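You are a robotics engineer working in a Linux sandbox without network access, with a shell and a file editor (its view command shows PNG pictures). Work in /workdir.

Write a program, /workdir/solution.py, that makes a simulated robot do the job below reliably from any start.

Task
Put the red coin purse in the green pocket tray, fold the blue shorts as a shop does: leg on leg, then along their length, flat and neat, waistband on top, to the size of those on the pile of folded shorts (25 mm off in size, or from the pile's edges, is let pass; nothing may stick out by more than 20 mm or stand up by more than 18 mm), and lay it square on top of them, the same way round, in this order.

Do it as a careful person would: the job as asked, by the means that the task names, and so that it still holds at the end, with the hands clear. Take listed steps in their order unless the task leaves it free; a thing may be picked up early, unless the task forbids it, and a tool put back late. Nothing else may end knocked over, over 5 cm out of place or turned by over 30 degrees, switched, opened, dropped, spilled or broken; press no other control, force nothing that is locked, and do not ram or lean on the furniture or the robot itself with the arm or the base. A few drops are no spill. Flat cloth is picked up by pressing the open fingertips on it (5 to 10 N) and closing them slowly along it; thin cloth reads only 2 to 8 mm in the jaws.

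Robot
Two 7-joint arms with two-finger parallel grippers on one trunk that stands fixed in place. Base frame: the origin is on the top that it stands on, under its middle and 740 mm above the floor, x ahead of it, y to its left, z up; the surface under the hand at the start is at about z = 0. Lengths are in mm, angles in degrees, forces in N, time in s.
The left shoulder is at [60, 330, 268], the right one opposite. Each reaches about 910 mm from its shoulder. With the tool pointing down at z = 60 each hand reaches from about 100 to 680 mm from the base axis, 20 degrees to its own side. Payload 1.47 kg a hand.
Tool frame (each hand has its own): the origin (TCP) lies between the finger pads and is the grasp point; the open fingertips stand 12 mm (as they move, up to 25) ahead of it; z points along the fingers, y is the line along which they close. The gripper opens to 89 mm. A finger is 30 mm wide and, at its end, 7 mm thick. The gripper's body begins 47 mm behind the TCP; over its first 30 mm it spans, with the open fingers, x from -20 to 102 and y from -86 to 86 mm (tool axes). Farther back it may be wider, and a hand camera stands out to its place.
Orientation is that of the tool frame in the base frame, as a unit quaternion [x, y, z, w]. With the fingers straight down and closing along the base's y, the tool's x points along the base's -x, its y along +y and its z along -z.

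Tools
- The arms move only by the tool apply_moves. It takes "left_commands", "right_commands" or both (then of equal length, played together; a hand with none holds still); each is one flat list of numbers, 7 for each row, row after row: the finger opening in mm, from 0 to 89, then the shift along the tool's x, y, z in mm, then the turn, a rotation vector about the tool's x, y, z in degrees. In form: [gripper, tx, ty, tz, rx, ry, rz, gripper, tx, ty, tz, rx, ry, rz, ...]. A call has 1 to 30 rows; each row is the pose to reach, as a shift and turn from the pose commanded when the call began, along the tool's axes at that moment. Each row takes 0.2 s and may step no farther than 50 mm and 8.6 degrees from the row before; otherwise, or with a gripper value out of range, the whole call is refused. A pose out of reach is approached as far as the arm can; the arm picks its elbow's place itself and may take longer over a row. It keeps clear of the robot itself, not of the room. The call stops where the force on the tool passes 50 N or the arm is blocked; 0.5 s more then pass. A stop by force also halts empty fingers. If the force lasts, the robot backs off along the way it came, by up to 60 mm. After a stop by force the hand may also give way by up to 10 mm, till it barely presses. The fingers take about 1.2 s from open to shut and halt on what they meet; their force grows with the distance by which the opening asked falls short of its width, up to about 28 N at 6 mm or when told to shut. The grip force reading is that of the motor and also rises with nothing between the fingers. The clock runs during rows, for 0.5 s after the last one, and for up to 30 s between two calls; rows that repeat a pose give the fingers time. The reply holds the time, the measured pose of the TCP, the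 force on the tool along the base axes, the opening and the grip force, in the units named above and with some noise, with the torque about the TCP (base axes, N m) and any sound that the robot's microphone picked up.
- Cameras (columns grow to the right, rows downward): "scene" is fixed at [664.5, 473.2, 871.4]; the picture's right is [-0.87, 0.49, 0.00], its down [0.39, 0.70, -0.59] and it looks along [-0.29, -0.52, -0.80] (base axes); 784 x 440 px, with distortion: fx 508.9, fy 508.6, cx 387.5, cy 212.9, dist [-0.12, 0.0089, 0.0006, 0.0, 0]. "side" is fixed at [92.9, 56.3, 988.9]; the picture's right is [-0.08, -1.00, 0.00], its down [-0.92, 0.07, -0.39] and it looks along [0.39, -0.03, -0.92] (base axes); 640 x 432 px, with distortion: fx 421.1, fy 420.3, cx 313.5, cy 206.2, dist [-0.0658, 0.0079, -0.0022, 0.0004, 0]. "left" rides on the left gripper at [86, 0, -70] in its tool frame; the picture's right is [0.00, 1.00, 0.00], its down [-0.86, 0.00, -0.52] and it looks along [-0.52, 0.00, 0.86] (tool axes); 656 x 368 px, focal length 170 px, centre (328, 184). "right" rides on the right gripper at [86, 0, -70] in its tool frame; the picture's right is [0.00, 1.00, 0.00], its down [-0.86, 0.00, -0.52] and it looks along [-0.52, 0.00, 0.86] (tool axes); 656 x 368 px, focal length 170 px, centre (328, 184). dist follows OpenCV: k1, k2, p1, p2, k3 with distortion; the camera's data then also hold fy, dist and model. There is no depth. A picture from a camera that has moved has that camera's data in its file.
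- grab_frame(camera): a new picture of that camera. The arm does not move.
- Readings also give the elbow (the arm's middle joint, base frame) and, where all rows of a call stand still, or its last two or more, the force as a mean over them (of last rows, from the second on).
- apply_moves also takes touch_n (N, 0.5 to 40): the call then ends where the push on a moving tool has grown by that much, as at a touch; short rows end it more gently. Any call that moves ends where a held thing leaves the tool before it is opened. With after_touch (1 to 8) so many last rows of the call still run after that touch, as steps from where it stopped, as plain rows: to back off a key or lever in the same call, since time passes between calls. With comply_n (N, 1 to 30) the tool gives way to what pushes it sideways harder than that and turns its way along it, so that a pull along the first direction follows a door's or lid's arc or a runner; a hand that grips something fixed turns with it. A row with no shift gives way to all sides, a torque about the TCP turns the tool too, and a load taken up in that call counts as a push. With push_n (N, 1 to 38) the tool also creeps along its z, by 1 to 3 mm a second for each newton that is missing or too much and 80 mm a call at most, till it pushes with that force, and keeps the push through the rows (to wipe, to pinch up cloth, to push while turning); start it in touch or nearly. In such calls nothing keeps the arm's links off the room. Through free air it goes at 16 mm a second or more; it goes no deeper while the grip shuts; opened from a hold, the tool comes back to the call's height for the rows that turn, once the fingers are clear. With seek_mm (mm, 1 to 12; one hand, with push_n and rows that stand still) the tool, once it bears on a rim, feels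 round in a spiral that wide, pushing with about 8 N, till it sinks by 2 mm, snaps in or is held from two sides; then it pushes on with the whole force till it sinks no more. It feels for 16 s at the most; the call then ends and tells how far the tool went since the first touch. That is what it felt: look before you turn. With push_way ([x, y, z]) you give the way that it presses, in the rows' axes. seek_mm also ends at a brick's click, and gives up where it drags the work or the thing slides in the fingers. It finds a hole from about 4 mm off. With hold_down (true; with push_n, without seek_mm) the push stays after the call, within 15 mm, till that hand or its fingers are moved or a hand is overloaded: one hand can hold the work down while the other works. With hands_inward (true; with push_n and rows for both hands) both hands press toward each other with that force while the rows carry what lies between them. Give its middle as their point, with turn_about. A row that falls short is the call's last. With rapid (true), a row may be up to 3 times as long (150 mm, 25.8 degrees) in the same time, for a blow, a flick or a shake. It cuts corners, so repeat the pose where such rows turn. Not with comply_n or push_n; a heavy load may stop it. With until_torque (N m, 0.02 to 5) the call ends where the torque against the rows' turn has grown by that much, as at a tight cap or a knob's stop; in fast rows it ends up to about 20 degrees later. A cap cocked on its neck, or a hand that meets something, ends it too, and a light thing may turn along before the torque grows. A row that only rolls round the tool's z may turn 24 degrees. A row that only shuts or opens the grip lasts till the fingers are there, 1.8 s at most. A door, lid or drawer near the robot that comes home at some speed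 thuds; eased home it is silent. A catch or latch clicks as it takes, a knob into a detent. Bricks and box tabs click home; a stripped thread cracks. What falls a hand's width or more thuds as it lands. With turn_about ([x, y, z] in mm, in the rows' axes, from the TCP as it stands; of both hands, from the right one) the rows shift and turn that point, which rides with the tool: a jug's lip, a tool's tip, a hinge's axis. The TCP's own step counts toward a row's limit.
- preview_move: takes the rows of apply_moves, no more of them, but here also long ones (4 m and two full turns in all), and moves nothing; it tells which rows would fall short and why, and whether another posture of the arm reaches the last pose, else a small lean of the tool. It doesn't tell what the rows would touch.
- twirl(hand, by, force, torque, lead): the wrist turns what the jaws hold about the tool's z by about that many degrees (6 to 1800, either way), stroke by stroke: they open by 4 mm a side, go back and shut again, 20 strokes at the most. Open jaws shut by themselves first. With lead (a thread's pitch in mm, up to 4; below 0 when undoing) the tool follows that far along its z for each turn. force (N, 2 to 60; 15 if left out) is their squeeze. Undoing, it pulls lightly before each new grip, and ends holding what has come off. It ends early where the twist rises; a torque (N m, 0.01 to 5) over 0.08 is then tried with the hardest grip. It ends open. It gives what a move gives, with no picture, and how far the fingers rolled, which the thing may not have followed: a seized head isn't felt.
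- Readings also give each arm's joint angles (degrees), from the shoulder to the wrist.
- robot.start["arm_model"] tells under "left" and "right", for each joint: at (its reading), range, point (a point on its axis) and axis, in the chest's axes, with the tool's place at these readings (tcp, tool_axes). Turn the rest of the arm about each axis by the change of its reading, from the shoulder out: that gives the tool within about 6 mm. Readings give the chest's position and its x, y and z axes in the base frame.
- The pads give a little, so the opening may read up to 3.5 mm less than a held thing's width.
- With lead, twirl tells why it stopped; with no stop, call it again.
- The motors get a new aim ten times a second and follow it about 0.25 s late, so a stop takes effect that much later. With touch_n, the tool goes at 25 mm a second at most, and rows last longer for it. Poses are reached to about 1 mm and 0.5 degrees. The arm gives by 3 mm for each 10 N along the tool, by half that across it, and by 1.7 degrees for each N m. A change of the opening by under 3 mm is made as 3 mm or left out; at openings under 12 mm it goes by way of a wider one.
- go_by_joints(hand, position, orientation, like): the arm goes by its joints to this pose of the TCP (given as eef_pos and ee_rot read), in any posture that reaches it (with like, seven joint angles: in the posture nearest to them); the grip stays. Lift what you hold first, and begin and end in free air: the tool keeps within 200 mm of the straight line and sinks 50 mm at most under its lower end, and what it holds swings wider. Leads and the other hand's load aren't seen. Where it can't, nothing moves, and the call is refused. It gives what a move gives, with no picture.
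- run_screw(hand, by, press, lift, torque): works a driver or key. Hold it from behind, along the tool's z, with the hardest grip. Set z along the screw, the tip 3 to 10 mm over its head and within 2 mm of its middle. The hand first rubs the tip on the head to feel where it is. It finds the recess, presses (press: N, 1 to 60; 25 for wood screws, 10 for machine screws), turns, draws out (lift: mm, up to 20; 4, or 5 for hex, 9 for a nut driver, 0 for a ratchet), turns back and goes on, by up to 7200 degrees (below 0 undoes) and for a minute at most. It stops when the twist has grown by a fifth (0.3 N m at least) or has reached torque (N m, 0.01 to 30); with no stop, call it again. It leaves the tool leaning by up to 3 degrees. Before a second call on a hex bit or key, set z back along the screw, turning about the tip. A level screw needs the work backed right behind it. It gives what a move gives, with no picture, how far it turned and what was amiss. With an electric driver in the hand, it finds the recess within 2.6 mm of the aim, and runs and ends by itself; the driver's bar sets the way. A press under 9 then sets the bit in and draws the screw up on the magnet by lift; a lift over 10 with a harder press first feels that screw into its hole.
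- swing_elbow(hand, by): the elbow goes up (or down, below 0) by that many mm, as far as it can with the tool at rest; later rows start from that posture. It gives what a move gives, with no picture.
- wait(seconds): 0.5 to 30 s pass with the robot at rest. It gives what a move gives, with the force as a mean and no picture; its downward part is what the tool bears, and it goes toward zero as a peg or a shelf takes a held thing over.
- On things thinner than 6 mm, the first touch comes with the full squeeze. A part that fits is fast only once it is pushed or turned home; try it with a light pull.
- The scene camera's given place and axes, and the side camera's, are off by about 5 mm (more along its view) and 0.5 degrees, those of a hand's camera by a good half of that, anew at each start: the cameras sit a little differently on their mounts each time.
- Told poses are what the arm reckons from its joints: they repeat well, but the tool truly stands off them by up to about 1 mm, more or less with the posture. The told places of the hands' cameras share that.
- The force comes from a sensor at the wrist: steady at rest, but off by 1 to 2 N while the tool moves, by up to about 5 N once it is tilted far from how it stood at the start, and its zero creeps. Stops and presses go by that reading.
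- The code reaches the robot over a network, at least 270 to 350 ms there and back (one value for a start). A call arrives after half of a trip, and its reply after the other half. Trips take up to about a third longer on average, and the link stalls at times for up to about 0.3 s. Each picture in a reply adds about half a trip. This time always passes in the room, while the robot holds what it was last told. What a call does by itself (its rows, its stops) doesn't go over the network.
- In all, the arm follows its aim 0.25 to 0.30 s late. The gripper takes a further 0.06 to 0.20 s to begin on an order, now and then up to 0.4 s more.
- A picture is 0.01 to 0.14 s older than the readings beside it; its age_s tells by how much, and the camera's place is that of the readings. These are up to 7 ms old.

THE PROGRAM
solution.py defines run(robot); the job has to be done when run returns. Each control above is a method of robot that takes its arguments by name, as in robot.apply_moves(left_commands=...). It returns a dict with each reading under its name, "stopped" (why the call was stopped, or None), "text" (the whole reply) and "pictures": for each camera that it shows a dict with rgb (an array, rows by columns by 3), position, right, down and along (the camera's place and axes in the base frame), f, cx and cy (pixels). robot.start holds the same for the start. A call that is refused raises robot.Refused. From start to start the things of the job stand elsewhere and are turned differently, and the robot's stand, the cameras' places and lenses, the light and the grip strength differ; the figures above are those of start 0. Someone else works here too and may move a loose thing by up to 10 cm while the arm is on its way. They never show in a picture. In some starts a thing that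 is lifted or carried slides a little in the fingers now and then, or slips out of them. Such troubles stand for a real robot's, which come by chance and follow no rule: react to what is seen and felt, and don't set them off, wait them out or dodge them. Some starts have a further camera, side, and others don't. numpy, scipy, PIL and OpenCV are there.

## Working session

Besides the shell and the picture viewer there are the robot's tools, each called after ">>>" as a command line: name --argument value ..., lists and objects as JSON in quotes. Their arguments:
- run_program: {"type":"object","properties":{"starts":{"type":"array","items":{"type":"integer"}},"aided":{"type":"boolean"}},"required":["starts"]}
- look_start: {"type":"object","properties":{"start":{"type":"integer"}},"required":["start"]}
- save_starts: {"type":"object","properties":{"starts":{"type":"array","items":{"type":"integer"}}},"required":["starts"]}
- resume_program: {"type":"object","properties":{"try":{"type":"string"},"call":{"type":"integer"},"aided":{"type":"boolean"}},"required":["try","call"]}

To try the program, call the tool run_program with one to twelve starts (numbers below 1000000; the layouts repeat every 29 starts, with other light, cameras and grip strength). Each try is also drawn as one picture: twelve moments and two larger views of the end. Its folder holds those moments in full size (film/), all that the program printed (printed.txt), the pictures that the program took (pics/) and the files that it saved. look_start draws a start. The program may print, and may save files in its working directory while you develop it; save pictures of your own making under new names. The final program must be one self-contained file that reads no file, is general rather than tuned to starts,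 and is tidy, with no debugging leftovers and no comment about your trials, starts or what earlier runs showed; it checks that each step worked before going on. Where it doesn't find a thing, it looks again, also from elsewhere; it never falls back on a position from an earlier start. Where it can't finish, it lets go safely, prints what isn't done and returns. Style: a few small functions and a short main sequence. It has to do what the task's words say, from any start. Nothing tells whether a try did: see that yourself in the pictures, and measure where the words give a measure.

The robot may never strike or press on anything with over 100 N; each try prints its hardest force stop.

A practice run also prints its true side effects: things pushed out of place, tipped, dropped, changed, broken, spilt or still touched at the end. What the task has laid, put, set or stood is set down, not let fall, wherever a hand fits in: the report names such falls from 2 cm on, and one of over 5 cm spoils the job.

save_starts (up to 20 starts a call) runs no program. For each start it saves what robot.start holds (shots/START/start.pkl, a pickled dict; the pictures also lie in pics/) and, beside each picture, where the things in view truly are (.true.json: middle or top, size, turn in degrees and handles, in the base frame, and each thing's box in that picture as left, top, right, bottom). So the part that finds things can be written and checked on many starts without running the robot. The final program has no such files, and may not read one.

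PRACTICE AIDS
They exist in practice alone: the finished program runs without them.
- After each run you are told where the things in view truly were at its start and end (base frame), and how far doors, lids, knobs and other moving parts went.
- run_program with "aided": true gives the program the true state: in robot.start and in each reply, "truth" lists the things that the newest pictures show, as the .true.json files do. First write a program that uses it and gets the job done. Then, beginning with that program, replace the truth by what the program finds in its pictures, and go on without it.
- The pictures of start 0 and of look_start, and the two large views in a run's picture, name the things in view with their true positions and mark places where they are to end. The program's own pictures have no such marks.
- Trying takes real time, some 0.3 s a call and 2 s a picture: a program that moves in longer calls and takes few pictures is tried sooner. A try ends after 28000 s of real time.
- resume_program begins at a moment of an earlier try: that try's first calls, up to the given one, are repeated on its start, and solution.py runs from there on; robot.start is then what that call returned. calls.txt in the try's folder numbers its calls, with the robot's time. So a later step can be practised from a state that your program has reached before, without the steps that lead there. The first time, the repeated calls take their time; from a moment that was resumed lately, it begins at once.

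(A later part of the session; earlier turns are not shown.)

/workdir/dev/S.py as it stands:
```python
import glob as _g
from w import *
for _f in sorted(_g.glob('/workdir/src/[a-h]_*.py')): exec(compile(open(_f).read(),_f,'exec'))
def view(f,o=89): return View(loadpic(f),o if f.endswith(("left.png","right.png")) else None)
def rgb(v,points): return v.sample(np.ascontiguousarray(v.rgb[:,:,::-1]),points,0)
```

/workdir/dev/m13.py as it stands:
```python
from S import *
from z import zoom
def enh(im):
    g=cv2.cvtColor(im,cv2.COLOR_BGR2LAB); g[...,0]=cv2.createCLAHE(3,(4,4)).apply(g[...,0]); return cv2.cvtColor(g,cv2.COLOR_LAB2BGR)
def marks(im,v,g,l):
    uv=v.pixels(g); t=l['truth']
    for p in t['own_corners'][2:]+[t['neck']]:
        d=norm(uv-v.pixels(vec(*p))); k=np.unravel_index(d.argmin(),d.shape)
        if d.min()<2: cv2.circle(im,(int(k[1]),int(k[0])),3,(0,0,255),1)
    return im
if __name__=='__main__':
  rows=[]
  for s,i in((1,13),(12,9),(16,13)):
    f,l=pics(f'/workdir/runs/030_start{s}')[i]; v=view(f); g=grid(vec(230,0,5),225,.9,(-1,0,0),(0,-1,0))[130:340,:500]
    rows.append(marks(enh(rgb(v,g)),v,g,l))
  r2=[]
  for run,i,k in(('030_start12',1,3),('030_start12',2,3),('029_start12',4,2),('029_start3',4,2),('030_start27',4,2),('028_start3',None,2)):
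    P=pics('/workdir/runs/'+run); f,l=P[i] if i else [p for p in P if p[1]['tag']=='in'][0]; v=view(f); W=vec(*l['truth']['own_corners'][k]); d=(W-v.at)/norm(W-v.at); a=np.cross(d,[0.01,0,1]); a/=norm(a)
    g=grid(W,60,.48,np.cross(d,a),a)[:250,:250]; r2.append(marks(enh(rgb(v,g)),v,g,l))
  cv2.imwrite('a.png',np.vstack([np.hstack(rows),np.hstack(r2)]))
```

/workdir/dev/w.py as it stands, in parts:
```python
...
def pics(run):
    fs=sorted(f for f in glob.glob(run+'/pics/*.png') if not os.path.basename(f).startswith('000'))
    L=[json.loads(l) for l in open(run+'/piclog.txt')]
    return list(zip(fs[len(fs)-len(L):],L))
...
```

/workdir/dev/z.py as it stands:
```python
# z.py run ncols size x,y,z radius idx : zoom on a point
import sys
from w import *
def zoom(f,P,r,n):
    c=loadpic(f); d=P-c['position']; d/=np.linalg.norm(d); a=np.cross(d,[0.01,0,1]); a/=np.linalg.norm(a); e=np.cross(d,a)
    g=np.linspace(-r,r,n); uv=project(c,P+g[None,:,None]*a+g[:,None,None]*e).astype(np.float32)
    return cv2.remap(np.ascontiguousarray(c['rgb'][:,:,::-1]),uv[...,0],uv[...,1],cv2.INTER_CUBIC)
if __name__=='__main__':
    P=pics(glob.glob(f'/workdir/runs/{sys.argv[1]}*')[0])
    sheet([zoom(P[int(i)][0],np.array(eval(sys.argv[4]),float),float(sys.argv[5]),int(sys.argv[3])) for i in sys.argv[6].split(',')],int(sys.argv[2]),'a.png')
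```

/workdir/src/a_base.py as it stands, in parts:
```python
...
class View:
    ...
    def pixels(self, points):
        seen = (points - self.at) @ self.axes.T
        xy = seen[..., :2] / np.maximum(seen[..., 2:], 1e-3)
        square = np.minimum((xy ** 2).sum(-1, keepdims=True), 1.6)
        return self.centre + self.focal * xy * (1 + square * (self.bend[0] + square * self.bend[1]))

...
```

```bash
cd /workdir/src; cat c_corner.py d_hang.py e_band.py f_fold.py; cat x5.py dbg.py xh.py; cat mk
```

```text
# ---------------------------------------------------------------- finding the waist

Corner = namedtuple("Corner", "at before after flaw")   # its two edges as unit vectors


def meeting(lines):
    """The point nearest to lines given as point and direction, and its distance from each."""
    across = [np.eye(3) - np.outer(way, way) / (way @ way) for _, way in lines]
    at = np.linalg.lstsq(sum(across), sum(m @ p for m, (p, _) in zip(across, lines)), rcond=None)[0]
    return at, np.array([norm(m @ (at - p)) for m, (p, _) in zip(across, lines)])


def corners(outline, arm):
    """Corners that jut from an outline; flaw is least for sharp square ones with straight edges."""
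    outline = ndimage.gaussian_filter1d(outline, 1.5, axis=0, mode="wrap")
    run = np.cumsum(norm(outline - np.roll(outline, 1, 0)))
    line = np.stack([np.interp(np.arange(run[-1]), run, c, period=run[-1]) for c in outline.T], 1)
    inside = np.cross(line - line[0], np.roll(line, -1, 0) - line[0]).sum(0)
    into, out = line - np.roll(line, arm // 2, 0), np.roll(line, -(arm // 2), 0) - line
    bend = np.degrees(np.arctan2(np.cross(into, out) @ inside / (norm(inside) + 1e-9), (into * out).sum(1)))
    found = []
    for i in np.flatnonzero((bend > 35) & (bend == ndimage.maximum_filter1d(bend, arm, mode="wrap"))):
        a, b = (edge(line[(i + way * np.arange(4, arm)) % len(line)]) for way in (-1, 1))
        blunt = norm(meeting([a[:2], b[:2]])[0] - line[i])
        angle = np.degrees(np.arccos(np.clip(a[1] @ b[1], -1, 1)))
        found.append(Corner(line[i], a[1], b[1], blunt + 2 * (a[2] + b[2]) + abs(angle - 92) / 8))
    return sorted(found, key=lambda corner: corner.flaw)


def cloth_outline(view, points):
    """The outline of the shorts on a grid, in a list that is empty if they don't show."""
    return outlines(view.shows(view.match("blue"), points), points)[:1]


def lying_corners(view, near):
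    return [corner for outline in cloth_outline(view, grid(flat(near) + 10 * UP, 400, 1))
            for corner in corners(outline, 28) if view.covers(corner.at, 7)]


def free_run(view, corner, along, across):
    """How far the edge 'along' of a lying corner runs before other cloth crosses it."""
    beside = corner + np.arange(120)[:, None, None] * along - np.arange(6, 14)[:, None] * across
    return np.append((view.sample(view.match("blue"), beside) > 0).mean(1) > 0.5, True).argmax()


def pinch_pose(place, rot, gap):
    """The pose in which the lowest part of the fingertips meets this place."""
    return Pose(place - rot.apply([-15 * np.clip(5 * rot.apply([1, 0, 0])[2], -1, 1), 0, TIP]), rot, gap)


def pinch(rig, hand):
    """Presses the open fingertips on the cloth just below them and closes them along it."""
    rig.move(hand, Pose(rig.pose(hand).at - 30 * UP), step=5, touch_n=4)
    rig.move(hand, Pose(), Pose(grip=rig.grips[hand] / 2), Pose(grip=SHUT), push_n=7)


def holds(rig, hand, layers=1):
    return rig.grips[hand] == SHUT and rig.opening(hand) > 0.3 + 1.1 * layers


def stroke_ways(corner, seam, band):
    """Ways on which one fingertip strokes inward over a corner, so that its side seam rolls out to the edge."""
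    inward = np.cross(seam, UP) * np.sign(np.cross(seam, UP) @ band)
    ways, costs = [], []
    for turn, tilt in product((0, 22, -22, 40, -40), (44, 30, 15, 0, -15, -28, -42)):
        rot = tool(heading(seam) + turn, tilt, 180 * (tilt < 0))
        finger = rot.apply([0, 0.5, 0]) * np.sign(rot.apply([0, 1, 0]) @ inward)
        ways.append([pinch_pose(flat(corner) + 11 * seam + reach * inward - gap * finger + height * UP, rot, gap)
                     for reach, height, gap in ((20, 110, 16), (-14, 50, 16), (-14, 14, 16), (10, 13, 40), (46, 10, 44))])
        costs.append(abs(turn) / 2 + (44 - tilt) / 3)
    return ways, costs


def pick_corner(rig, hand, corner, seam, band):
    """Pinches up a waist corner by its side seam, if it still lies there."""
    rig.move(hand, Pose(grip=16))
    above, near, *stroke = rig.travel(hand, *stroke_ways(corner, seam, band))
    rig.move(hand, Pose(grip=80))
    if not any(norm(c.at - corner) < 15 for c in lying_corners(rig.picture(hand), corner)):
        return False
    rig.move(hand, above, Pose(), Pose(), near, Pose())
    rig.move(hand, stroke[0], Pose(), *stroke[1:], step=5)
    pinch(rig, hand)
    rig.move(hand, Pose(stroke[-1].at + 50 * UP), Pose(), calm=3)
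    if not holds(rig, hand):
        rig.move(hand, Pose(stroke[1].at), Pose(grip=40), Pose(), Pose(above.at), Pose(grip=OPEN), step=20)
    return holds(rig, hand)


def lift_shorts(rig, heap_at):
    """Takes the shorts from their heap by a waist corner; returns the hand and which way round it holds them."""
    hand = min(HANDS, key=lambda h: rig.distance(h, heap_at) + 100 * SIDE[h])
    rig.park(OTHER[hand])
    for _ in range(3):
        heap, view = inspect(rig, hand, HEAP, heap_at, 380)
        heap_at, rough = heap.at, lying_corners(view, heap.at)[0]
        view = rig.look(hand, rough.at, 270)
        corner = min(lying_corners(view, rough.at), key=lambda c: c.flaw + norm(c.at - rough.at) / 20)
        band, seam = min((corner.before, corner.after), (corner.after, corner.before),
                         key=lambda edges: free_run(view, corner.at, *edges))
        if norm(corner.at - rough.at) < 25 and pick_corner(rig, hand, corner.at, seam, band):
            return hand, np.sign(rig.pose(hand).rot.apply([1, 0, 0]) @ seam)
    raise Trouble("no corner of the shorts could be taken")


# ---------------------------------------------------------------- hanging cloth

WAIST = 374                # from fingertips at one end of the waistband to its other end
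DROP = 360                 # how far down that end hangs


def hang_pose(hand, sense, turn=0):
    """Holds the shorts up in front, turned so far from where the waistband juts toward the other arm."""
    side = SIDE[hand]
    yaw = np.clip(turn / 2, -38, 38)
    return Pose(vec(480, 85 * side, 725), tool(yaw - 28 * side, 55, yaw - turn - 90 * side * sense))


def hang(rig, hand, sense):
    """Lifts the shorts clear of the table, then turns them and brings them to the front."""
    here, side = rig.pose(hand), SIDE[hand]
    bearing, distance = rig.bearing(hand, here.at), max(330, rig.distance(hand, here.at))
    roll = np.clip(wrap(bearing - heading(here.rot.apply([0, 1, 0])) - 90), -150, 150)
    rig.move(hand, Pose(rig.around(hand, bearing, min(distance, 560), 450)), calm=4)
    tops = [[Pose(rig.around(hand, bearing, min(distance, 460) + out, height), tool(bearing, 55, roll))]
            for out, height in ((0, 725), (-30, 700), (20, 660), (-30, 600))]
    top = rig.travel(hand, tops, [0, 5, 10, 15], False)[0].at
    steps = np.linspace([*top[:2], 725, bearing, roll], [*hang_pose(hand, sense).at, -28 * side, -90 * side * sense], 6)
    rig.move(hand, *[Pose(step[:3], tool(step[3], 55, step[4])) for step in steps], calm=16)


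def band_evidence(view, top, tips):
    """For each place, how well the line from the top down to it follows the waistband's light edges."""
    def along(layer, points, blur):
        return cv2.GaussianBlur(np.mean([view.sample(layer, p, 0) for p in points], 0), (0, 0), blur)

    blue = cv2.GaussianBlur(view.match("blue"), (0, 0), 1.2) > 0
    ridge = view.light - np.maximum(np.roll(view.light, 3, 1), np.roll(view.light, -3, 1))
    ridge, air = np.clip(ridge - 0.05, 0, 0.25) * blue * view.sight, ~blue * view.sight * (view.light > 3.4)
    line = np.linspace(top + 0.72 * (tips - top), top + 0.97 * (tips - top), 12)
    beyond = [top + 1.05 * (tips - top), line[-3] + 22 * flat(tips - top) / (norm(flat(tips - top))[..., None] + 1)]
    return np.sqrt(0.002 + along(ridge, line, 4)) - 0.15 * along(air, line, 2) + 0.04 * along(air, beyond, 3)


def side_view(hand, place, aside):
    """A pose from which the hand's camera sees the place at this angle off straight ahead."""
    rot = tool(-SIDE[hand] * (20 + 0.6 * aside), 88)
    return Pose(place - 275 * toward(-SIDE[hand] * aside) + 100 * UP - rot.apply(CAMERA), rot, OPEN)


def find_tip(rig, hand):
    """The likeliest place of the hanging waistband's free end, seen from several sides, and its evidence."""
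    top, asides, evidence = rig.fingertips(OTHER[hand]), range(138, 60, -18), 0
    off = grid(vec(0, 0, 0), 150, 2)
    tips = top + off - np.sqrt(WAIST ** 2 - norm(off) ** 2)[..., None] * UP
    for aside in asides if -SIDE[hand] * heading(top - rig.pose(hand).at) > 100 else reversed(asides):
        rig.move(hand, side_view(hand, top - DROP * UP, aside))
        evidence += band_evidence(rig.picture(hand), top, tips) / len(asides)
    facing = np.degrees(np.arctan2(SIDE[hand] * off[..., 1], -off[..., 0]))
    evidence *= (np.abs(norm(off) - 98) < 48) & (np.abs(facing - 73) < 53)
    return tips.reshape(-1, 3)[evidence.argmax()], evidence.max()


def present_tip(rig, hand, sense, turn):
    """Turns the hanging shorts till this hand can meet the waistband's free end head on."""
    holder, side = OTHER[hand], SIDE[hand]
    for trial, guess in enumerate((55, 110, -50, 0, 55, 20, 0)):
        rig.wait(5)
        tip, evidence = find_tip(rig, hand)
        yaw = heading(rig.fingertips(holder) - tip)
        log("EST",turn,yaw,float(evidence*1000),spin(UP,-yaw).apply(cloth()[2]-tip))
        if evidence > 0.135 - 0.008 * trial:
            if 35 < -side * yaw < 88 + 12 * trial:
                return tip, yaw, turn
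            guess = turn + 1.3 * wrap(-65 * side - yaw)
        goal = side * sense * np.clip(side * sense * guess, -62, 235)
        rig.move(holder, *[hang_pose(holder, sense, t) for t in np.linspace(turn, goal, 4)], calm=16)
        turn = goal
    raise Trouble("the waistband's free end was not seen")


def take_free_corner(rig, hand, sense):
    """Takes the other end of the waistband of the shorts that hang by one corner, and no other cloth with it."""
    turn = 0
    for depth in (6, -4, 12):
        tip, yaw, turn = present_tip(rig, hand, sense, turn)
        before = Pose(tip - 80 * toward(yaw) + 16 * UP, tool(yaw, 65), 76)
        rig.move(hand, Pose(tip - 140 * toward((yaw + heading(tip - rig.pose(hand).at)) / 2)), before)
        rig.move(hand, Pose(before.at + (80 + depth) * toward(yaw)), step=30)
        rig.move(hand, Pose(grip=SHUT)); pic(rig,'shut',hand); rel(rig,'GRIP',hand,2)
        if holds(rig, hand) and rig.opening(hand) < 5.5:
            return
        rig.move(hand, Pose(grip=76))
        rig.move(hand, before)
    raise Trouble("the second corner of the waistband could not be taken")


# ---------------------------------------------------------------- leg on leg

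SPOT = vec(238, 4, 0)      # bare table between the arms
INSET = 40                 # from the waistband's edge to the right hand's pinch
SPAN = 168                 # along the waistband, from its middle to a hand at its end


def lay_band(rig, yaw, rolls):
    """Lays the shorts down, hems first, so that the stretched waistband comes to lie on the free spot."""
    def spread(ahead, height, lean, half=SPAN):
        return {hand: Pose(SPOT + spin(UP, yaw).apply([ahead, half * side, height]),
                           tool(yaw + (lean - 110) * side, lean, rolls[hand])) for hand, side in SIDE.items()}

    rig.move_both([spread(240, 580, 45, 155), spread(310, 540, 50, 160)], step=35, calm=6); pic(rig,'spread','scene')
    rig.move_both([spread(250, 330, 30), spread(40, 60, 0), spread(0, 34, 0)], step=30, calm=3)
    rig.move_both([dict.fromkeys(HANDS, Pose(grip=40)), spread(3, 40, 0, 186), spread(8, 130, 0, 186)])


def smooth_out(rig, yaw, tray):
    """Strokes one leg outward, away from the tray: a ruck next to the centre seam would skew the fold."""
    def beside(hand, ahead, out, height):
        return Pose(SPOT + spin(UP, yaw).apply([ahead, out * SIDE[hand], height]))

    hand = "left" if norm(beside("left", 140, 170, 0).at - tray.at) > 125 else "right"
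    rig.move(hand, beside(hand, 140, 170, 130), beside(hand, 140, 170, 85))
    if rig.move(hand, beside(hand, 140, 170, 20), step=5, touch_n=2):
        rig.move(hand, beside(hand, 110, 250, rig.pose(hand).at[2]), step=15)
    rig.move(hand, Pose(flat(rig.pose(hand).at) + 150 * UP))


def band_middle(view, yaw):
    """Where the centre seam meets the edge of the lying waistband, and the heading of the legs."""
    for outline in cloth_outline(view, grid(SPOT + 6 * UP, 330, 1)):
        off = spin(UP, -yaw).apply(outline - SPOT)
        near = outline[(off[:, 0] < 60) & (np.abs(off[:, 1]) < 100)]
        if len(near) > 150:
            middle, along, _ = edge(near)
            along *= np.sign(along[1])
            inward = np.cross(along, UP)
            rim = outline[(outline - middle) @ inward < 40]
            middle = flat(rim[np.abs(rim @ along - ((rim @ along).max() + (rim @ along).min()) / 2).argmin()])
            light = view.sample(view.light, grid(middle + 85 * inward + 8 * UP, 35, 1, inward, along))[10:60]
            groove = np.clip(np.minimum(light[:, :-10], light[:, 10:]) - light[:, 5:-5], 0, 0.12)
            seam = ndimage.gaussian_filter1d(groove.mean(0), 3)
            log('SEAM',float(seam.max()*100),seam.argmax()-30,np.ptp(rim @ along))
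            if np.ptp(rim @ along) > 2 * SPAN:
                return middle + (seam.argmax() - 30) * along, heading(inward)
    raise Trouble("the waistband does not lie straight")


def take_middle(rig, yaw):
    """Pinches the middle of the lying waistband, which folds leg on leg when it is lifted."""
    rig.move_both([{"right": Pose(SPOT + vec(-10, 25, 180), tool(yaw - 5, 8), 60),
                    "left": Pose(vec(400, 250, 260), tool(-40, 30), OPEN)}])
    middle, yaw = band_middle(rig.picture("right"), yaw)
    log('BAND',middle,yaw,spin(UP,-yaw).apply(cloth()[2:]-middle))
    pose = pinch_pose(middle + INSET * toward(yaw) + 14 * UP, tool(yaw + 3.3), 86)
    rig.move("right", pose._replace(at=pose.at + 40 * UP), pose); pic(rig,'pin','right')
    pinch(rig, "right")
    if not holds(rig, "right", 3):
        raise Trouble("the middle of the waistband could not be taken")
    return yaw


def join_ends(rig, yaw):
    """Lifts the waistband by its middle and runs the left hand down both its halves to their ends."""
    def fork(ahead, below, aside=0, grip=None):
        return Pose(top + spin(UP, yaw).apply([ahead, aside, -below]), tool(yaw, 76), grip)

    start = flat(rig.pose("right").at)
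    top = start + 275 * toward(yaw) + 330 * UP
    rig.move("right", Pose(start + 40 * toward(yaw) + 150 * UP), Pose(top, tool(yaw)), calm=4)
    rig.travel("left", [[fork(-40, below, aside), fork(-140, 120), fork(-32, 170)]
                        for below, aside in ((60, 230), (20, 260))])
    rig.move("left", fork(-140, 110, 100), fork(-140, 120)); pic(rig,'tent','left'); log('TENT',spin(UP,-yaw).apply(cloth()[2:]-top),rig.opening('right'))
    rig.move("left", fork(-39, 120), fork(-39, 120, grip=18), Pose())
    rig.move("left", fork(-42, SPAN - 4), Pose(grip=SHUT), step=10)
    if not (holds(rig, "left", 3) and holds(rig, "right", 3)):
        raise Trouble("the ends of the waistband could not be joined")


# ---------------------------------------------------------------- onto the pile

SPARE = 110                # how much of the hands' reach the stiffness of the cloth makes up for
HOLD = 150                 # between the hands, along the folded waistband


def hold_band(rig, middle, end, pitch, lean=62):
    """Both hands with the folded waistband between two places, its legs pitched ahead from straight down."""
    yaw = heading(end - middle) - 90
    frame = spin(UP, yaw) * spin([1, 0, 0], np.degrees(np.arcsin((end - middle)[2] / norm(end - middle))))
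    splay = np.clip(rig.bearing("left", end) + 12 - yaw, 5, 45)     # keeps the left wrist from locking straight
    left = frame * spin([0, 1, 0], -pitch) * tool(90, splay, 180)
    right = frame * tool(80, lean, 180 - min(90, pitch * 72 / lean))
    return {"right": Pose(middle + right.apply([INSET, 0, 0]), right), "left": Pose(end + left.apply([0, 0, 12]), left)}


def upright(pile, bend, skew, pitch, lift=0):
    """The waistband when the legs lie in place up to a line across the pile and the rest hangs above that line."""
    hinge, arc = vec(bend, 0, 0), np.radians(pitch)
    curve = vec(42 * np.sin(arc) + 25 * (1 - np.cos(arc)), 0, 42 * (1 - np.cos(arc)) + 25 * (arc - np.sin(arc)))
    unfolded = vec(1.5 * pile.size[0] + 42, 15 - pile.size[1] / 2, 0) + [[0, 0, 0], [0, HOLD, 0]]
    return *(spin(toward(90 - skew), -90).apply(unfolded - hinge) + hinge - curve + lift * UP), pitch


def fold_stages(pile, hand, lack):
    """Poses that lay the legs away from the robot and bring the waistband back, for a hand that lacks some reach."""
    def level(x, z, *angles):
        return vec(x, 15 - pile.size[1] / 2, z), vec(x + 2, 15 + HOLD - pile.size[1] / 2, z), *angles

    far, short, stages = pile.size[0] / 2, vec(max(lack - SPARE, 0), 0, 0), []
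    lays = [upright(pile, *how) for how in ((far - 200, 15, 105, 55), (far - 200, 15, 105), (35, 13, 97), (far - 5, 0, 90))]
    for middle, end, *angles in lays + [level(15, 175, 80), level(-30, 135, 74), level(-70, 95, 66, 52),
                                        level(4 - far, 46, 52, 42), level(2 - far, 34, 52, 42)]:
        tight, free = (end, middle) if hand == "left" else (middle, end)
        tight[0] = min(tight[0], far - 82 - min(lack, SPARE))
        free[0] = min(free[0], tight[0] + 50)
        centre, half = (middle + end) / 2 - short, (end - middle) / norm(end - middle) * HOLD / 2
        stages.append((pile.place(*centre - half), pile.place(*centre + half), *angles))
    return stages


def draw_out(rig, hand):
    """Opens the fingers a little and swings them out from under the cloth."""
    here = rig.pose(hand)
    yaw = heading(here.rot.apply(UP))
    rig.move(hand, *[Pose(here.at - out * toward(yaw) + up * UP, spin(toward(yaw + 90), out / 3) * here.rot, 22)
                     for out, up in ((0, 0), (0, 0), (60, 4), (65, 100))], step=25)


def release(rig, pile, short):
    """Lets go with the right hand, which then pins the cloth so that the left one does not drag it."""
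    draw_out(rig, "right"); pic(rig,'st','scene'); result(rig,pile,'ST')
    rot = rig.pose("right").rot
    rig.move("right", *[pinch_pose(pile.place(-45 - short, -15, z), rot, 14) for z in (100, 45)])
    rig.move("right", Pose(rig.pose("right").at - 45 * UP), step=5, touch_n=4); pic(rig,'st','scene'); result(rig,pile,'ST')
    draw_out(rig, "left"); pic(rig,'st','scene'); result(rig,pile,'ST')
    rig.move_both([{hand: Pose(rig.pose(hand).at + 110 * UP - 40 * flat(rig.pose(hand).rot.apply(UP)))
                    for hand in HANDS}, dict.fromkeys(HANDS, Pose(grip=OPEN))])


def lift_band(rig):
    """Lifts the shorts clear of the table and rocks them, which lets the side seams fall in together."""
    for height, droop, pitch in ((500, 50, 60), (605, 35, 60), (605, 15, 105), (605, 35, 60), (605, 15, 105)):
        middle = vec(450, -40, height)
        end = middle + spin(toward(-10), -droop).apply(HOLD * toward(80))
        rig.move_both([hold_band(rig, middle, end, pitch)] * 2, calm=3)


def plan_fold(rig, pile):
    """The stages of the fold as far out as both arms reach, and by how much it then falls short of the pile."""
    hand, lacks = max(HANDS, key=lambda h: rig.distance(h, pile.at)), np.arange(0, 350, 10)
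    turns = [[hold_band(rig, *fold_stages(pile, hand, lack - 10)[3])[hand]] for lack in lacks]
    lack = lacks[(rig.arms[hand].rate(turns)[0] < 70).argmax()]
    return [hold_band(rig, *stage) for stage in fold_stages(pile, hand, lack)], max(lack - SPARE, 0)


def lay_on_pile(rig, pile):
    """Folds the shorts along their length as it lays them down."""
    pic(rig,'zip','left'); p=rig.pose('left'); log('WTOOL',rig.robot.n,p.rot.inv().apply(cloth()[2:]-p.at),rig.opening('left'))
    stages, short = plan_fold(rig, pile)
    lift_band(rig)
    rig.move_both(stages[:1], calm=8)
    rig.raise_elbows()
    rig.wait(2); pic(rig,'r0','right'); pic(rig,'hang','scene'); result(rig,pile,'HANG')
    rig.move_both(stages[1:4], step=25, calm=3)
    rig.raise_elbows(); pic(rig,'turn','scene'); result(rig,pile,'TURN'); pic(rig,'r3','right')
    rig.move_both(stages[4:5], step=25); pic(rig,'r4','right')
    rig.move_both(stages[5:], step=25)
    release(rig, pile, short); log('N',rig.robot.n,short)


def run(robot):
    rig=Rig(robot)
    views=[View(p,rig.opening(n) if n in HANDS else None) for n,p in robot.start['pictures'].items()]
    at={t:locate(views,t) for t in (PURSE,TRAY,HEAP,PILE)}
    at={t:search(rig,t) if p is None else p for t,p in at.items()}
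    tray=stow_purse(rig,at[PURSE],at[TRAY])
    h=min(HANDS,key=lambda h:rig.distance(h,at[PILE])); rig.park(OTHER[h])
    pile=Pile(inspect(rig,h,PILE,at[PILE],380)[0])
    h,sense=lift_shorts(rig,at[HEAP]); o=OTHER[h]; log('PICK',h,sense)
    rig.travel(o,[[side_view(o,hang_pose(h,1).at-DROP*UP,a) for a in(102,120)]])
    hang(rig,h,sense)
    take_free_corner(rig,o,sense)
    yaw=np.clip(heading(tray.at),-18,0)
    lay_band(rig,yaw,{o:0,h:90+90*sense})
    smooth_out(rig,yaw,tray)
    join_ends(rig,take_middle(rig,yaw))
    lay_on_pile(rig,pile); finish(rig,pile)

# ================= development only =================
import json as _json, time as _time, traceback as _tb
_T0=_time.time(); TRUTH={}; RIG=[None]
def log(*a):
    f=lambda x: np.round(x).astype(int).tolist() if isinstance(x,np.ndarray) else round(x,2) if isinstance(x,float) else x
    with open('log.txt','a') as o: print(*[f(x) for x in a],file=o)
def cloth():
    t=TRUTH.get('blue shorts'); return np.array(t['own_corners']+[t['neck']]) if t else np.zeros((5,3))
class Spy:
    def __init__(s,r):
        s.r=r; s.start=dict(r.start); s.Refused=r.Refused; s.last=r.start; s.n=0; s.np=0; s.tag=''
        if 'arm_model' not in s.start: s.start['arm_model']=ARM_MODEL
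        for t in r.start.get('truth') or []: TRUTH[t['name']]=t
    def __getattr__(s,name):
        def call(**kw):
            who=[f.name for f in _tb.extract_stack()[:-1] if f.name not in('move','move_both','<listcomp>','picture','travel','wait','pic')][-1]
            s.n+=1
            try: L=getattr(s.r,name)(**kw)
            except s.Refused as e:
                log(f'#{s.n} {who} REFUSED',str(e)[:80],kw.get('hand'),np.array(kw.get('position',[])),np.array(kw.get('like',[]))); raise
            for t in L.get('truth') or []: TRUTH[t['name']]=t
            I=lambda v:' '.join('%.0f'%x for x in v)
            if name=='grab_frame':
                t=TRUTH.get('blue shorts')
                with open('piclog.txt','a') as f: print(_json.dumps({'cam':kw['camera'],'tag':s.tag or who,'truth':t,**{k:s.last[k] for h in HANDS for k in(h+'_eef_pos',h+'_ee_rot',h+'_opening')}}),file=f)
                log(f'#{s.n}   pic{s.np}',kw['camera'],s.tag or who,*((str(cloth().astype(int).tolist()).replace(', ',','),t['top_z']) if t else ())); s.np+=1; s.tag=''
            elif 'left_eef_pos' in L:
                s.last=L; hs=[h for h in HANDS if h+'_commands' in kw or kw.get('hand')==h]
                log(f"#{s.n} [{_time.time()-_T0:.0f}s t={L['time']:.0f}] {who}{'*' if name=='go_by_joints' else ''}",*[f"{h[0].upper()}({I(L[h+'_eef_pos'])}) o={L[h+'_opening']} F({I(L[h+'_ft_force'])}) q({I(L[h+'_joint angles'])})" for h in hs],(L['stopped'] or '')[:100])
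                x=[l[:150] for l in L['text'].split('\n') if l and not l.startswith(('left_','right_','chest','time','stopped in','stops so')) and 'allow a turn' not in l]
                if x: log('      !',x)
            return L
        return call
def pic(rig,tag,*cams):
    for c in cams:
        try: rig.robot.tag=tag; v=rig.picture(c)
        except rig.robot.Refused: v=None
    return v
def resume(robot):
    rig=Rig(robot)
    for h in HANDS: rig.grips[h]=0 if rig.opening(h)<12 else min(89,rig.opening(h))
    return rig
def variant(robot,n):
    return int(abs(robot.start['pictures']['scene']['position']).sum()*10+.5)%n
_run=run; _print=print
def print(*a,**k):
    _print(*a,**k)
    if not k: log('PRINT',*a)
def run(robot):
    try: _run(Spy(robot))
    except Exception as e: log('CRASH',_tb.format_exc()[-700:])
ARM_MODEL={'left': {'at': [60.6, -20.62, -21.25, 114.76, -7.37, 84.55, -138.79], 'range': [[-175.0, 175.0], [-116.0, 118.0], [-175.0, 175.0], [-3.0, 181.0], [-175.0, 175.0], [-95.0, 178.0], [-175.0, 175.0]], 'point': [[60.0, 330.0, 0.0], [60.0, 330.0, 0.0], [9.4, 419.9, 274.3], [48.4, 389.3, 291.5], [316.6, 167.0, 335.8], [316.6, 167.0, 335.8], [373.8, 116.8, 238.9]], 'axis': [[0.0, 0.0, -1.0], [0.8712, 0.4909, 0.0], [0.1729, -0.3068, -0.9359], [0.6454, 0.7531, -0.1277], [-0.748, 0.657, 0.0939], [0.6599, 0.7513, 0.0001], [-0.0008, 0.0006, 1.0]], 'slides': [False, False, False, False, False, False, False], 'tcp': [373.9, 116.7, 89.1], 'tool_axes': [[-1.0, 0.0015, -0.0008], [0.0015, 1.0, -0.0006], [0.0008, -0.0006, -1.0]]}, 'right': {'at': [62.43, -34.53, -24.76, 123.76, -13.71, 88.27, -137.92], 'range': [[-175.0, 175.0], [-116.0, 118.0], [-175.0, 175.0], [-3.0, 181.0], [-175.0, 175.0], [-95.0, 178.0], [-175.0, 175.0]], 'point': [[60.0, -330.0, 0.0], [60.0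, -330.0, 0.0], [-16.9, -477.2, 241.4], [20.8, -452.6, 268.4], [289.0, -235.5, 333.5], [289.0, -235.5, 333.5], [345.5, -184.5, 236.5]], 'axis': [[0.0, 0.0, 1.0], [-0.8865, 0.4628, 0.0], [-0.2623, -0.5025, 0.8238], [-0.6453, 0.7261, 0.2374], [0.7423, 0.6694, -0.0298], [-0.6697, 0.7426, 0.0005], [0.0, 0.0007, -1.0]], 'slides': [False, False, False, False, False, False, False], 'tcp': [345.5, -184.4, 86.7], 'tool_axes': [[-1.0, 0.0005, 0.0], [0.0005, 1.0, 0.0007], [0.0, 0.0007, -1.0]]}}
KEYS={0: [676, -215], 1: [295, -381], 2: [325, -497], 3: [416, -709], 4: [415, -639], 5: [639, -218], 6: [297, -616], 7: [347, -622], 8: [322, -496], 9: [264, -629], 10: [365, -608], 11: [321, -632], 12: [375, -540], 13: [437, -523], 14: [681, -211], 15: [295, -666], 16: [772, 303], 17: [262, -485], 18: [671, -210], 19: [270, -654], 20: [304, -615], 21: [380, -654], 22: [312, -611], 23: [691, -207], 24: [296, -627], 25: [425, -581], 26: [291, -549], 27: [97, -579], 28: [401, -558]}
def layout():
    c=TRUTH['blue shorts']['centre']
    return min(KEYS,key=lambda k:np.hypot(KEYS[k][0]-c[0],KEYS[k][1]-c[1]))
def held(C,A,droop,pl,pr,w=164,tw=0):
    v=toward(A+90); b=spin(toward(A),-droop).apply(v)
    Rr=spin(v,-pr)*tool(A-90,-min(90-droop,62)); Rl=spin(b,-pl)*tool(A-90,max(droop-10,0),tw)
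    return {'right':Pose(C,Rr),'left':Pose(C+w*b+Rl.apply(35*UP),Rl)}
def rel(rig,tag,h,k):
    p=rig.pose(h); c=cloth(); log(tag,p.rot.inv().apply(c[k]-p.at),rig.opening(h),'CW2',int(norm(c[4]-c[2])),'CW3',int(norm(c[4]-c[3])))
def result(rig,pile,tag='END'):
    t=TRUTH['blue shorts']; b=pile.local(np.array(t['corners']))
    log(tag,pile.local(cloth()),'box',b.min(0)[:2],b.max(0)[:2],'top',t['top_z'])
def truepile():
    t=TRUTH['folded beige shorts']; p=Pile.__new__(Pile); p.at=flat(vec(*t['centre']))+38*UP; p.yaw=wrap(t['yaw']-90); p.size=vec(274,304,0); p.at=p.place(0,-3,0); return p
def rezip(rig):
    r=rig.pose('right'); top=r.at; yaw=heading(r.rot.apply([1,0,0]))
    fork=lambda ahead,below,grip=None: Pose(top+spin(UP,yaw).apply([ahead,0,-below]),tool(yaw,76),grip)
    rig.move("left", fork(-39, 120), fork(-39, 120, grip=18), Pose()); rig.move("left", fork(-42, SPAN-4), Pose(grip=SHUT), step=10)
def dofold(rig,pile):
    pic(rig,'zip','left'); p=rig.pose('left'); log('WTOOL',rig.robot.n,p.rot.inv().apply(cloth()[2:]-p.at),rig.opening('left'))
    st=[hold_band(rig,*s) for s in fold_stages(pile,'left',LACK)]; shake_out(rig); rig.move_both(st[:1],calm=8); rig.raise_elbows(); rig.wait(2)
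    pic(rig,'hang','scene'); result(rig,pile,'HANG')
    rig.move_both(st[1:4],step=25,calm=3); rig.raise_elbows(); pic(rig,'turn','scene'); result(rig,pile,'TURN')
    rig.move_both(st[4:],step=25); release(rig); log('N',rig.robot.n)


def profile(rig,pile):
    for a in (0,80):
        rots=[tool(pile.yaw+a+d,t,180) for d in(0,20,-20) for t in(75,60)]
        try: rig.travel('right',[[Pose(pile.at+30*UP-235*toward(heading(r.apply(UP)))-r.apply(CAMERA),r)] for r in rots],[0,1,5,6,5,6],False); pic(rig,'prof','right')
        except Trouble: pass
def finish(rig,pile):
    rig.park('left'); rig.robot.tag='top'; rig.look('right',pile.at,330); pic(rig,'end','scene'); result(rig,pile)
def air(rig,pile,droop=15,pitch=105,d=(0,0,0),hold=None):
    m,e,_=upright(pile,-75,15,105,90); c=pile.place(*((m+e)/2+d)); h=spin(toward(pile.yaw),-droop).apply((hold or HOLD)/2*toward(pile.yaw+80))
    return hold_band(rig,c-h,c+h,pitch)
def state(rig,pile,tag):
    rig.wait(1.5); pic(rig,'hang','scene'); c=pile.local(cloth()); b=pile.local(np.array(TRUTH['blue shorts']['corners']))
    log('ST',tag,c[:2]-c[4],'gap',int(norm(c[0]-c[1])),'w',int(np.ptp(b[:,1])),'CW',norm(c[2:4]-c[4]),rig.opening('left'),rig.opening('right'))
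def shake(rig,pile,d,n=4,**k):
    st=[air(rig,pile,d=s*vec(*d),**k) for s in [1,-1]*n+[0]]
    rig.state=rig.robot.apply_moves(rapid=True,**{k:v for h in HANDS for k,v in rig.rows(h,[s[h] for s in st]).items()})
def band(rig,x,y,z,yaw,droop,pitch=105,hold=None):
    m=vec(x,y,z); return hold_band(rig,m,m+spin(toward(yaw),-droop).apply((hold or HOLD)*toward(yaw+90)),pitch)
def state2(rig,tag,w=1):
    rig.wait(w); pic(rig,'hang','scene'); c=cloth(); y=heading(c[2]+c[3]-2*c[4])-90; L=lambda p:spin(UP,-y).apply(p-c[4]); b=L(np.array(TRUTH['blue shorts']['corners']))
    log('ST',tag,L(c[:2]),'gap',int(norm(c[0]-c[1])),'v',vec(b[:,1].min(),b[:,1].max()),'CW',norm(c[2:4]-c[4]),rig.opening('left'),rig.opening('right'))
#!/bin/bash
# mk [experiment] : builds solution.py with the development logger
cd /workdir/src; cat [a-h]_*.py xh.py $1 dbg.py > ../solution.py; python3 -m py_compile ../solution.py && rm -rf ../__pycache__ ../dev/a.png
```

```bash
cd /workdir/dev; cat g.sh; ls /workdir; ls /workdir/*/ | tail -20 | head -0; d=$(ls -d /workdir/*/124_start104); echo $d; ls $d $d/film | head -40; for s in 104 88 96 93; do echo == $s; grep -E "^(PICK|GRIP|BAND|TENT|WTOOL|HANG|TURN|END)|pic.*(pin|tent|zip)" $(dirname $d)/124_start$s/log.txt | cut -c1-170; done; cat tg.py
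```

```text
#!/bin/bash
# g.sh run pattern
for d in /workdir/runs/$1_*; do echo "== ${d##*start}"; grep -h -E "${2:-XXX}|Trouble:|Error|REFUSED|PRINT" $d/log.txt | sed -E 's/ \[[0-9]+s t=[0-9]+\]//; s/, /,/g' | cut -c1-${3:-200}; done
dev
pics
runs
shots
solution.py
src
start0
/workdir/runs/124_start104
/workdir/runs/124_start104:
calls.txt
film
film.png
log.txt
piclog.txt
pics
printed.txt
solution.py

/workdir/runs/124_start104/film:
00_0s.png
01_17s.png
02_35s.png
03_53s.png
04_78s.png
05_102s.png
06_123s.png
07_149s.png
08_175s.png
09_201s.png
10_226s.png
11_242s.png
== 104
PICK right -1.0
GRIP [-25, 3, -22] 3.6 CW2 194 CW3 186
BAND [213, -21, 0] 5.96 [[-3, 195, 8], [-6, -176, 20], [-1, 8, 2]]
#71   pic18 right pin [[535,-158,47],[502,174,-213],[190,173,8],[226,-197,20],[211,-13,2]] 73.0
#78   pic19 left tent [[535,-158,46],[607,73,-182],[475,31,141],[473,-13,162],[489,14,322]] 333.0
TENT [[-50, 23, -189], [-57, -20, -168], [-38, 5, -8]] 7.5
#81   pic20 left zip [[533,-160,46],[601,75,-189],[479,12,133],[470,3,146],[490,13,321]] 331.0
WTOOL 81 [[-37, -5, 1], [-27, 3, -11], [149, -3, -32]] 7.2
HANG [[-98, 157, 113], [14, 187, 50], [-101, 168, 472], [-107, 153, 467], [-118, 9, 517]] box [-131, 2] [26, 202] top 559.0
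TURN [[-38, 134, 2], [-2, 202, -40], [64, 56, 269], [54, 44, 263], [70, -130, 274]] box [-1, -140] [135, 209] top 314.0
END [[-42, 138, 2], [-3, 201, -39], [-138, 56, 20], [-143, 44, -1], [-142, -119, 14]] box [-143, -128] [141, 212] top 93.0
== 88
PICK right 1.0
GRIP [-21, -1, 1] 3.2 CW2 192 CW3 192
BAND [223, 11, 0] 5.02 [[9, 187, 8], [-2, -168, 18], [-3, 1, 2]]
#90   pic24 right pin [[542,-180,40],[488,140,1],[216,198,8],[236,-157,18],[220,12,2]] 91.0
#97   pic25 left tent [[540,-181,46],[488,139,1],[476,61,153],[493,14,162],[500,41,337]] 341.0
TENT [[-61, 27, -177], [-48, -22, -168], [-39, 5, 7]] 7.6
#100   pic26 left zip [[534,-183,49],[488,139,1],[479,38,146],[492,35,157],[500,41,334]] 339.0
WTOOL 100 [[-26, -4, -13], [-12, 0, -3], [162, -6, -37]] 7.2
HANG [[-123, 133, 112], [-10, 206, 60], [-109, 153, 469], [-97, 145, 470], [-117, -3, 527]] box [-127, -16] [13, 207] top 565.0
TURN [[-81, 120, 3], [0, 199, -36], [51, 42, 263], [60, 33, 259], [67, -144, 278]] box [2, -144] [131, 212] top 316.0
END [[-84, 123, 3], [1, 200, -36], [-156, 40, 12], [-143, 31, -7], [-144, -136, 9]] box [-144, -136] [119, 175] top 98.0
== 96
PICK right 1.0
GRIP [-19, 0, 4] 3.2 CW2 191 CW3 182
BAND [228, 12, 0] -12.47 [[-2, 189, 7], [-4, -176, 14], [-4, -5, 2]]
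#79   pic22 right pin [[440,-259,51],[512,-6,-308],[267,197,7],[186,-159,14],[223,8,2]] 61.0
#86   pic23 left tent [[444,-262,46],[601,-22,-176],[498,-12,151],[472,-53,155],[496,-48,330]] 333.0
TENT [[-47, 33, -179], [-64, -12, -175], [-42, -2, 0]] 8.0
#89   pic24 left zip [[442,-262,45],[607,-29,-179],[488,-40,145],[482,-50,144],[497,-48,328]] 333.0
WTOOL 89 [[-23, -3, -4], [-25, 8, -7], [157, 4, -37]] 7.2
HANG [[-69, 133, 113], [-1, 173, 56], [-95, 151, 475], [-98, 151, 463], [-134, -1, 518]] box [-134, -19] [16, 202] top 564.0
TURN [[-13, 142, 5], [0, 162, -23], [63, 40, 270], [58, 45, 260], [62, -142, 270]] box [-13, -146] [148, 180] top 315.0
END [[-11, 145, 4], [0, 162, -23], [-143, 35, 15], [-143, 43, -2], [-149, -133, 2]] box [-149, -138] [144, 184] top 99.0
== 93
PICK right 1.0
GRIP [-24, -2, 4] 4.0 CW2 191 CW3 191
BAND [241, 36, 0] -13.34 [[-5, 191, 7], [-6, -187, 15], [-4, 1, 2]]
#68   pic17 right pin [[457,-259,46],[548,28,-280],[281,223,7],[192,-144,15],[238,38,2]] 68.0
#75   pic18 left tent [[458,-259,46],[609,4,-174],[508,-7,148],[488,-59,156],[512,-23,335]] 339.0
TENT [[-46, 18, -182], [-53, -37, -174], [-38, 4, 5]] 6.4
#78   pic19 left zip [[459,-258,46],[607,7,-174],[504,-22,146],[490,-20,148],[512,-22,334]] 339.0
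WTOOL 78 [[-21, -2, 1], [-22, -1, -14], [164, -4, -37]] 6.4
HANG [[-68, 150, 47], [-13, 133, 36], [-90, 157, 470], [-106, 154, 467], [-134, -1, 520]] box [-106, -78] [6, 155] top 558.0
TURN [[-58, 151, 12], [-10, 134, 1], [66, 41, 266], [50, 41, 265], [66, -143, 272]] box [-83, -148] [151, 151] top 310.0
END [[-58, 151, 12], [-10, 134, 1], [-132, 30, 16], [-151, 28, -1], [-139, -153, 10]] box [-139, -153] [133, 151] top 79.0
# tg.py runs tags scale cols [cam]
import sys
from m13 import *
ims=[]; k=float(sys.argv[3])
for d in [d for p in sys.argv[1].split() for d in sorted(glob.glob('/workdir/runs/'+p))]:
    if not os.path.exists(d+'/piclog.txt'): continue
    for f,l in pics(d):
        if l['tag'] in sys.argv[2].split() and (len(sys.argv)<6 or l['cam'] in sys.argv[5]):
            v=view(f); im=enh(np.ascontiguousarray(v.rgb[:,:,::-1]))
            if abs(v.axes[0,2])>abs(v.axes[1,2]) and not os.environ.get('NOROT'): im=cv2.rotate(im,cv2.ROTATE_90_CLOCKWISE if v.axes[0,2]<0 else cv2.ROTATE_90_COUNTERCLOCKWISE)
            ims.append(cv2.putText(cv2.resize(im,None,fx=k,fy=k,interpolation=cv2.INTER_AREA),d[14:].replace('_start',':')+l['cam'][0],(2,14),0,.45,(0,255,255),1))
H,W=max(i.shape[0] for i in ims),max(i.shape[1] for i in ims); C=int(sys.argv[4])
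rows=[np.hstack([np.pad(i,((0,max(j.shape[0] for j in ims[n:n+C])-i.shape[0]),(0,0),(0,0))) for i in ims[n:n+C]]) for n in range(0,len(ims),C)]
W=max(r.shape[1] for r in rows); cv2.imwrite('a.png',np.vstack([np.pad(r,((0,0),(0,W-r.shape[1]),(0,0))) for r in rows]))
```

```bash
cd /workdir/dev; cat m13.py | head -40; cat > hg.py <<'E'
import sys
from m13 import *
ims=[]
for d in [d for p in sys.argv[1].split() for d in sorted(glob.glob('/workdir/runs/'+p))]:
    for f,l in pics(d):
        if l['tag'] in sys.argv[2].split() and l['cam']=='scene':
            v=view(f); c=np.array(l['truth']['own_corners']).mean(0); u,w=v.pixels(c).astype(int)
            im=np.pad(v.rgb[:,:,::-1],((200,200),(200,200),(0,0)))[w+200-125:w+200+125,u+200-100:u+200+100]
            ims.append(cv2.putText(cv2.resize(enh(np.ascontiguousarray(im)),None,fx=float(sys.argv[3]),fy=float(sys.argv[3]),interpolation=cv2.INTER_CUBIC),d[14:].replace('_start',':')+' '+l['tag'],(2,14),0,.45,(0,255,255),1))
C=int(sys.argv[4]); ims+=[ims[0]*0]*(-len(ims)%C)
cv2.imwrite('a.png',np.vstack([np.hstack(ims[i:i+C]) for i in range(0,len(ims),C)]))
E
python3 hg.py '124_start104 124_start88 124_start96 124_start93' 'hang turn' 1.7 4
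```

```text
from S import *
from z import zoom
def enh(im):
    g=cv2.cvtColor(im,cv2.COLOR_BGR2LAB); g[...,0]=cv2.createCLAHE(3,(4,4)).apply(g[...,0]); return cv2.cvtColor(g,cv2.COLOR_LAB2BGR)
def marks(im,v,g,l):
    uv=v.pixels(g); t=l['truth']
    for p in t['own_corners'][2:]+[t['neck']]:
        d=norm(uv-v.pixels(vec(*p))); k=np.unravel_index(d.argmin(),d.shape)
        if d.min()<2: cv2.circle(im,(int(k[1]),int(k[0])),3,(0,0,255),1)
    return im
if __name__=='__main__':
  rows=[]
  for s,i in((1,13),(12,9),(16,13)):
    f,l=pics(f'/workdir/runs/030_start{s}')[i]; v=view(f); g=grid(vec(230,0,5),225,.9,(-1,0,0),(0,-1,0))[130:340,:500]
    rows.append(marks(enh(rgb(v,g)),v,g,l))
  r2=[]
  for run,i,k in(('030_start12',1,3),('030_start12',2,3),('029_start12',4,2),('029_start3',4,2),('030_start27',4,2),('028_start3',None,2)):
    P=pics('/workdir/runs/'+run); f,l=P[i] if i else [p for p in P if p[1]['tag']=='in'][0]; v=view(f); W=vec(*l['truth']['own_corners'][k]); d=(W-v.at)/norm(W-v.at); a=np.cross(d,[0.01,0,1]); a/=norm(a)
    g=grid(W,60,.48,np.cross(d,a),a)[:250,:250]; r2.append(marks(enh(rgb(v,g)),v,g,l))
  cv2.imwrite('a.png',np.vstack([np.hstack(rows),np.hstack(r2)]))
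```

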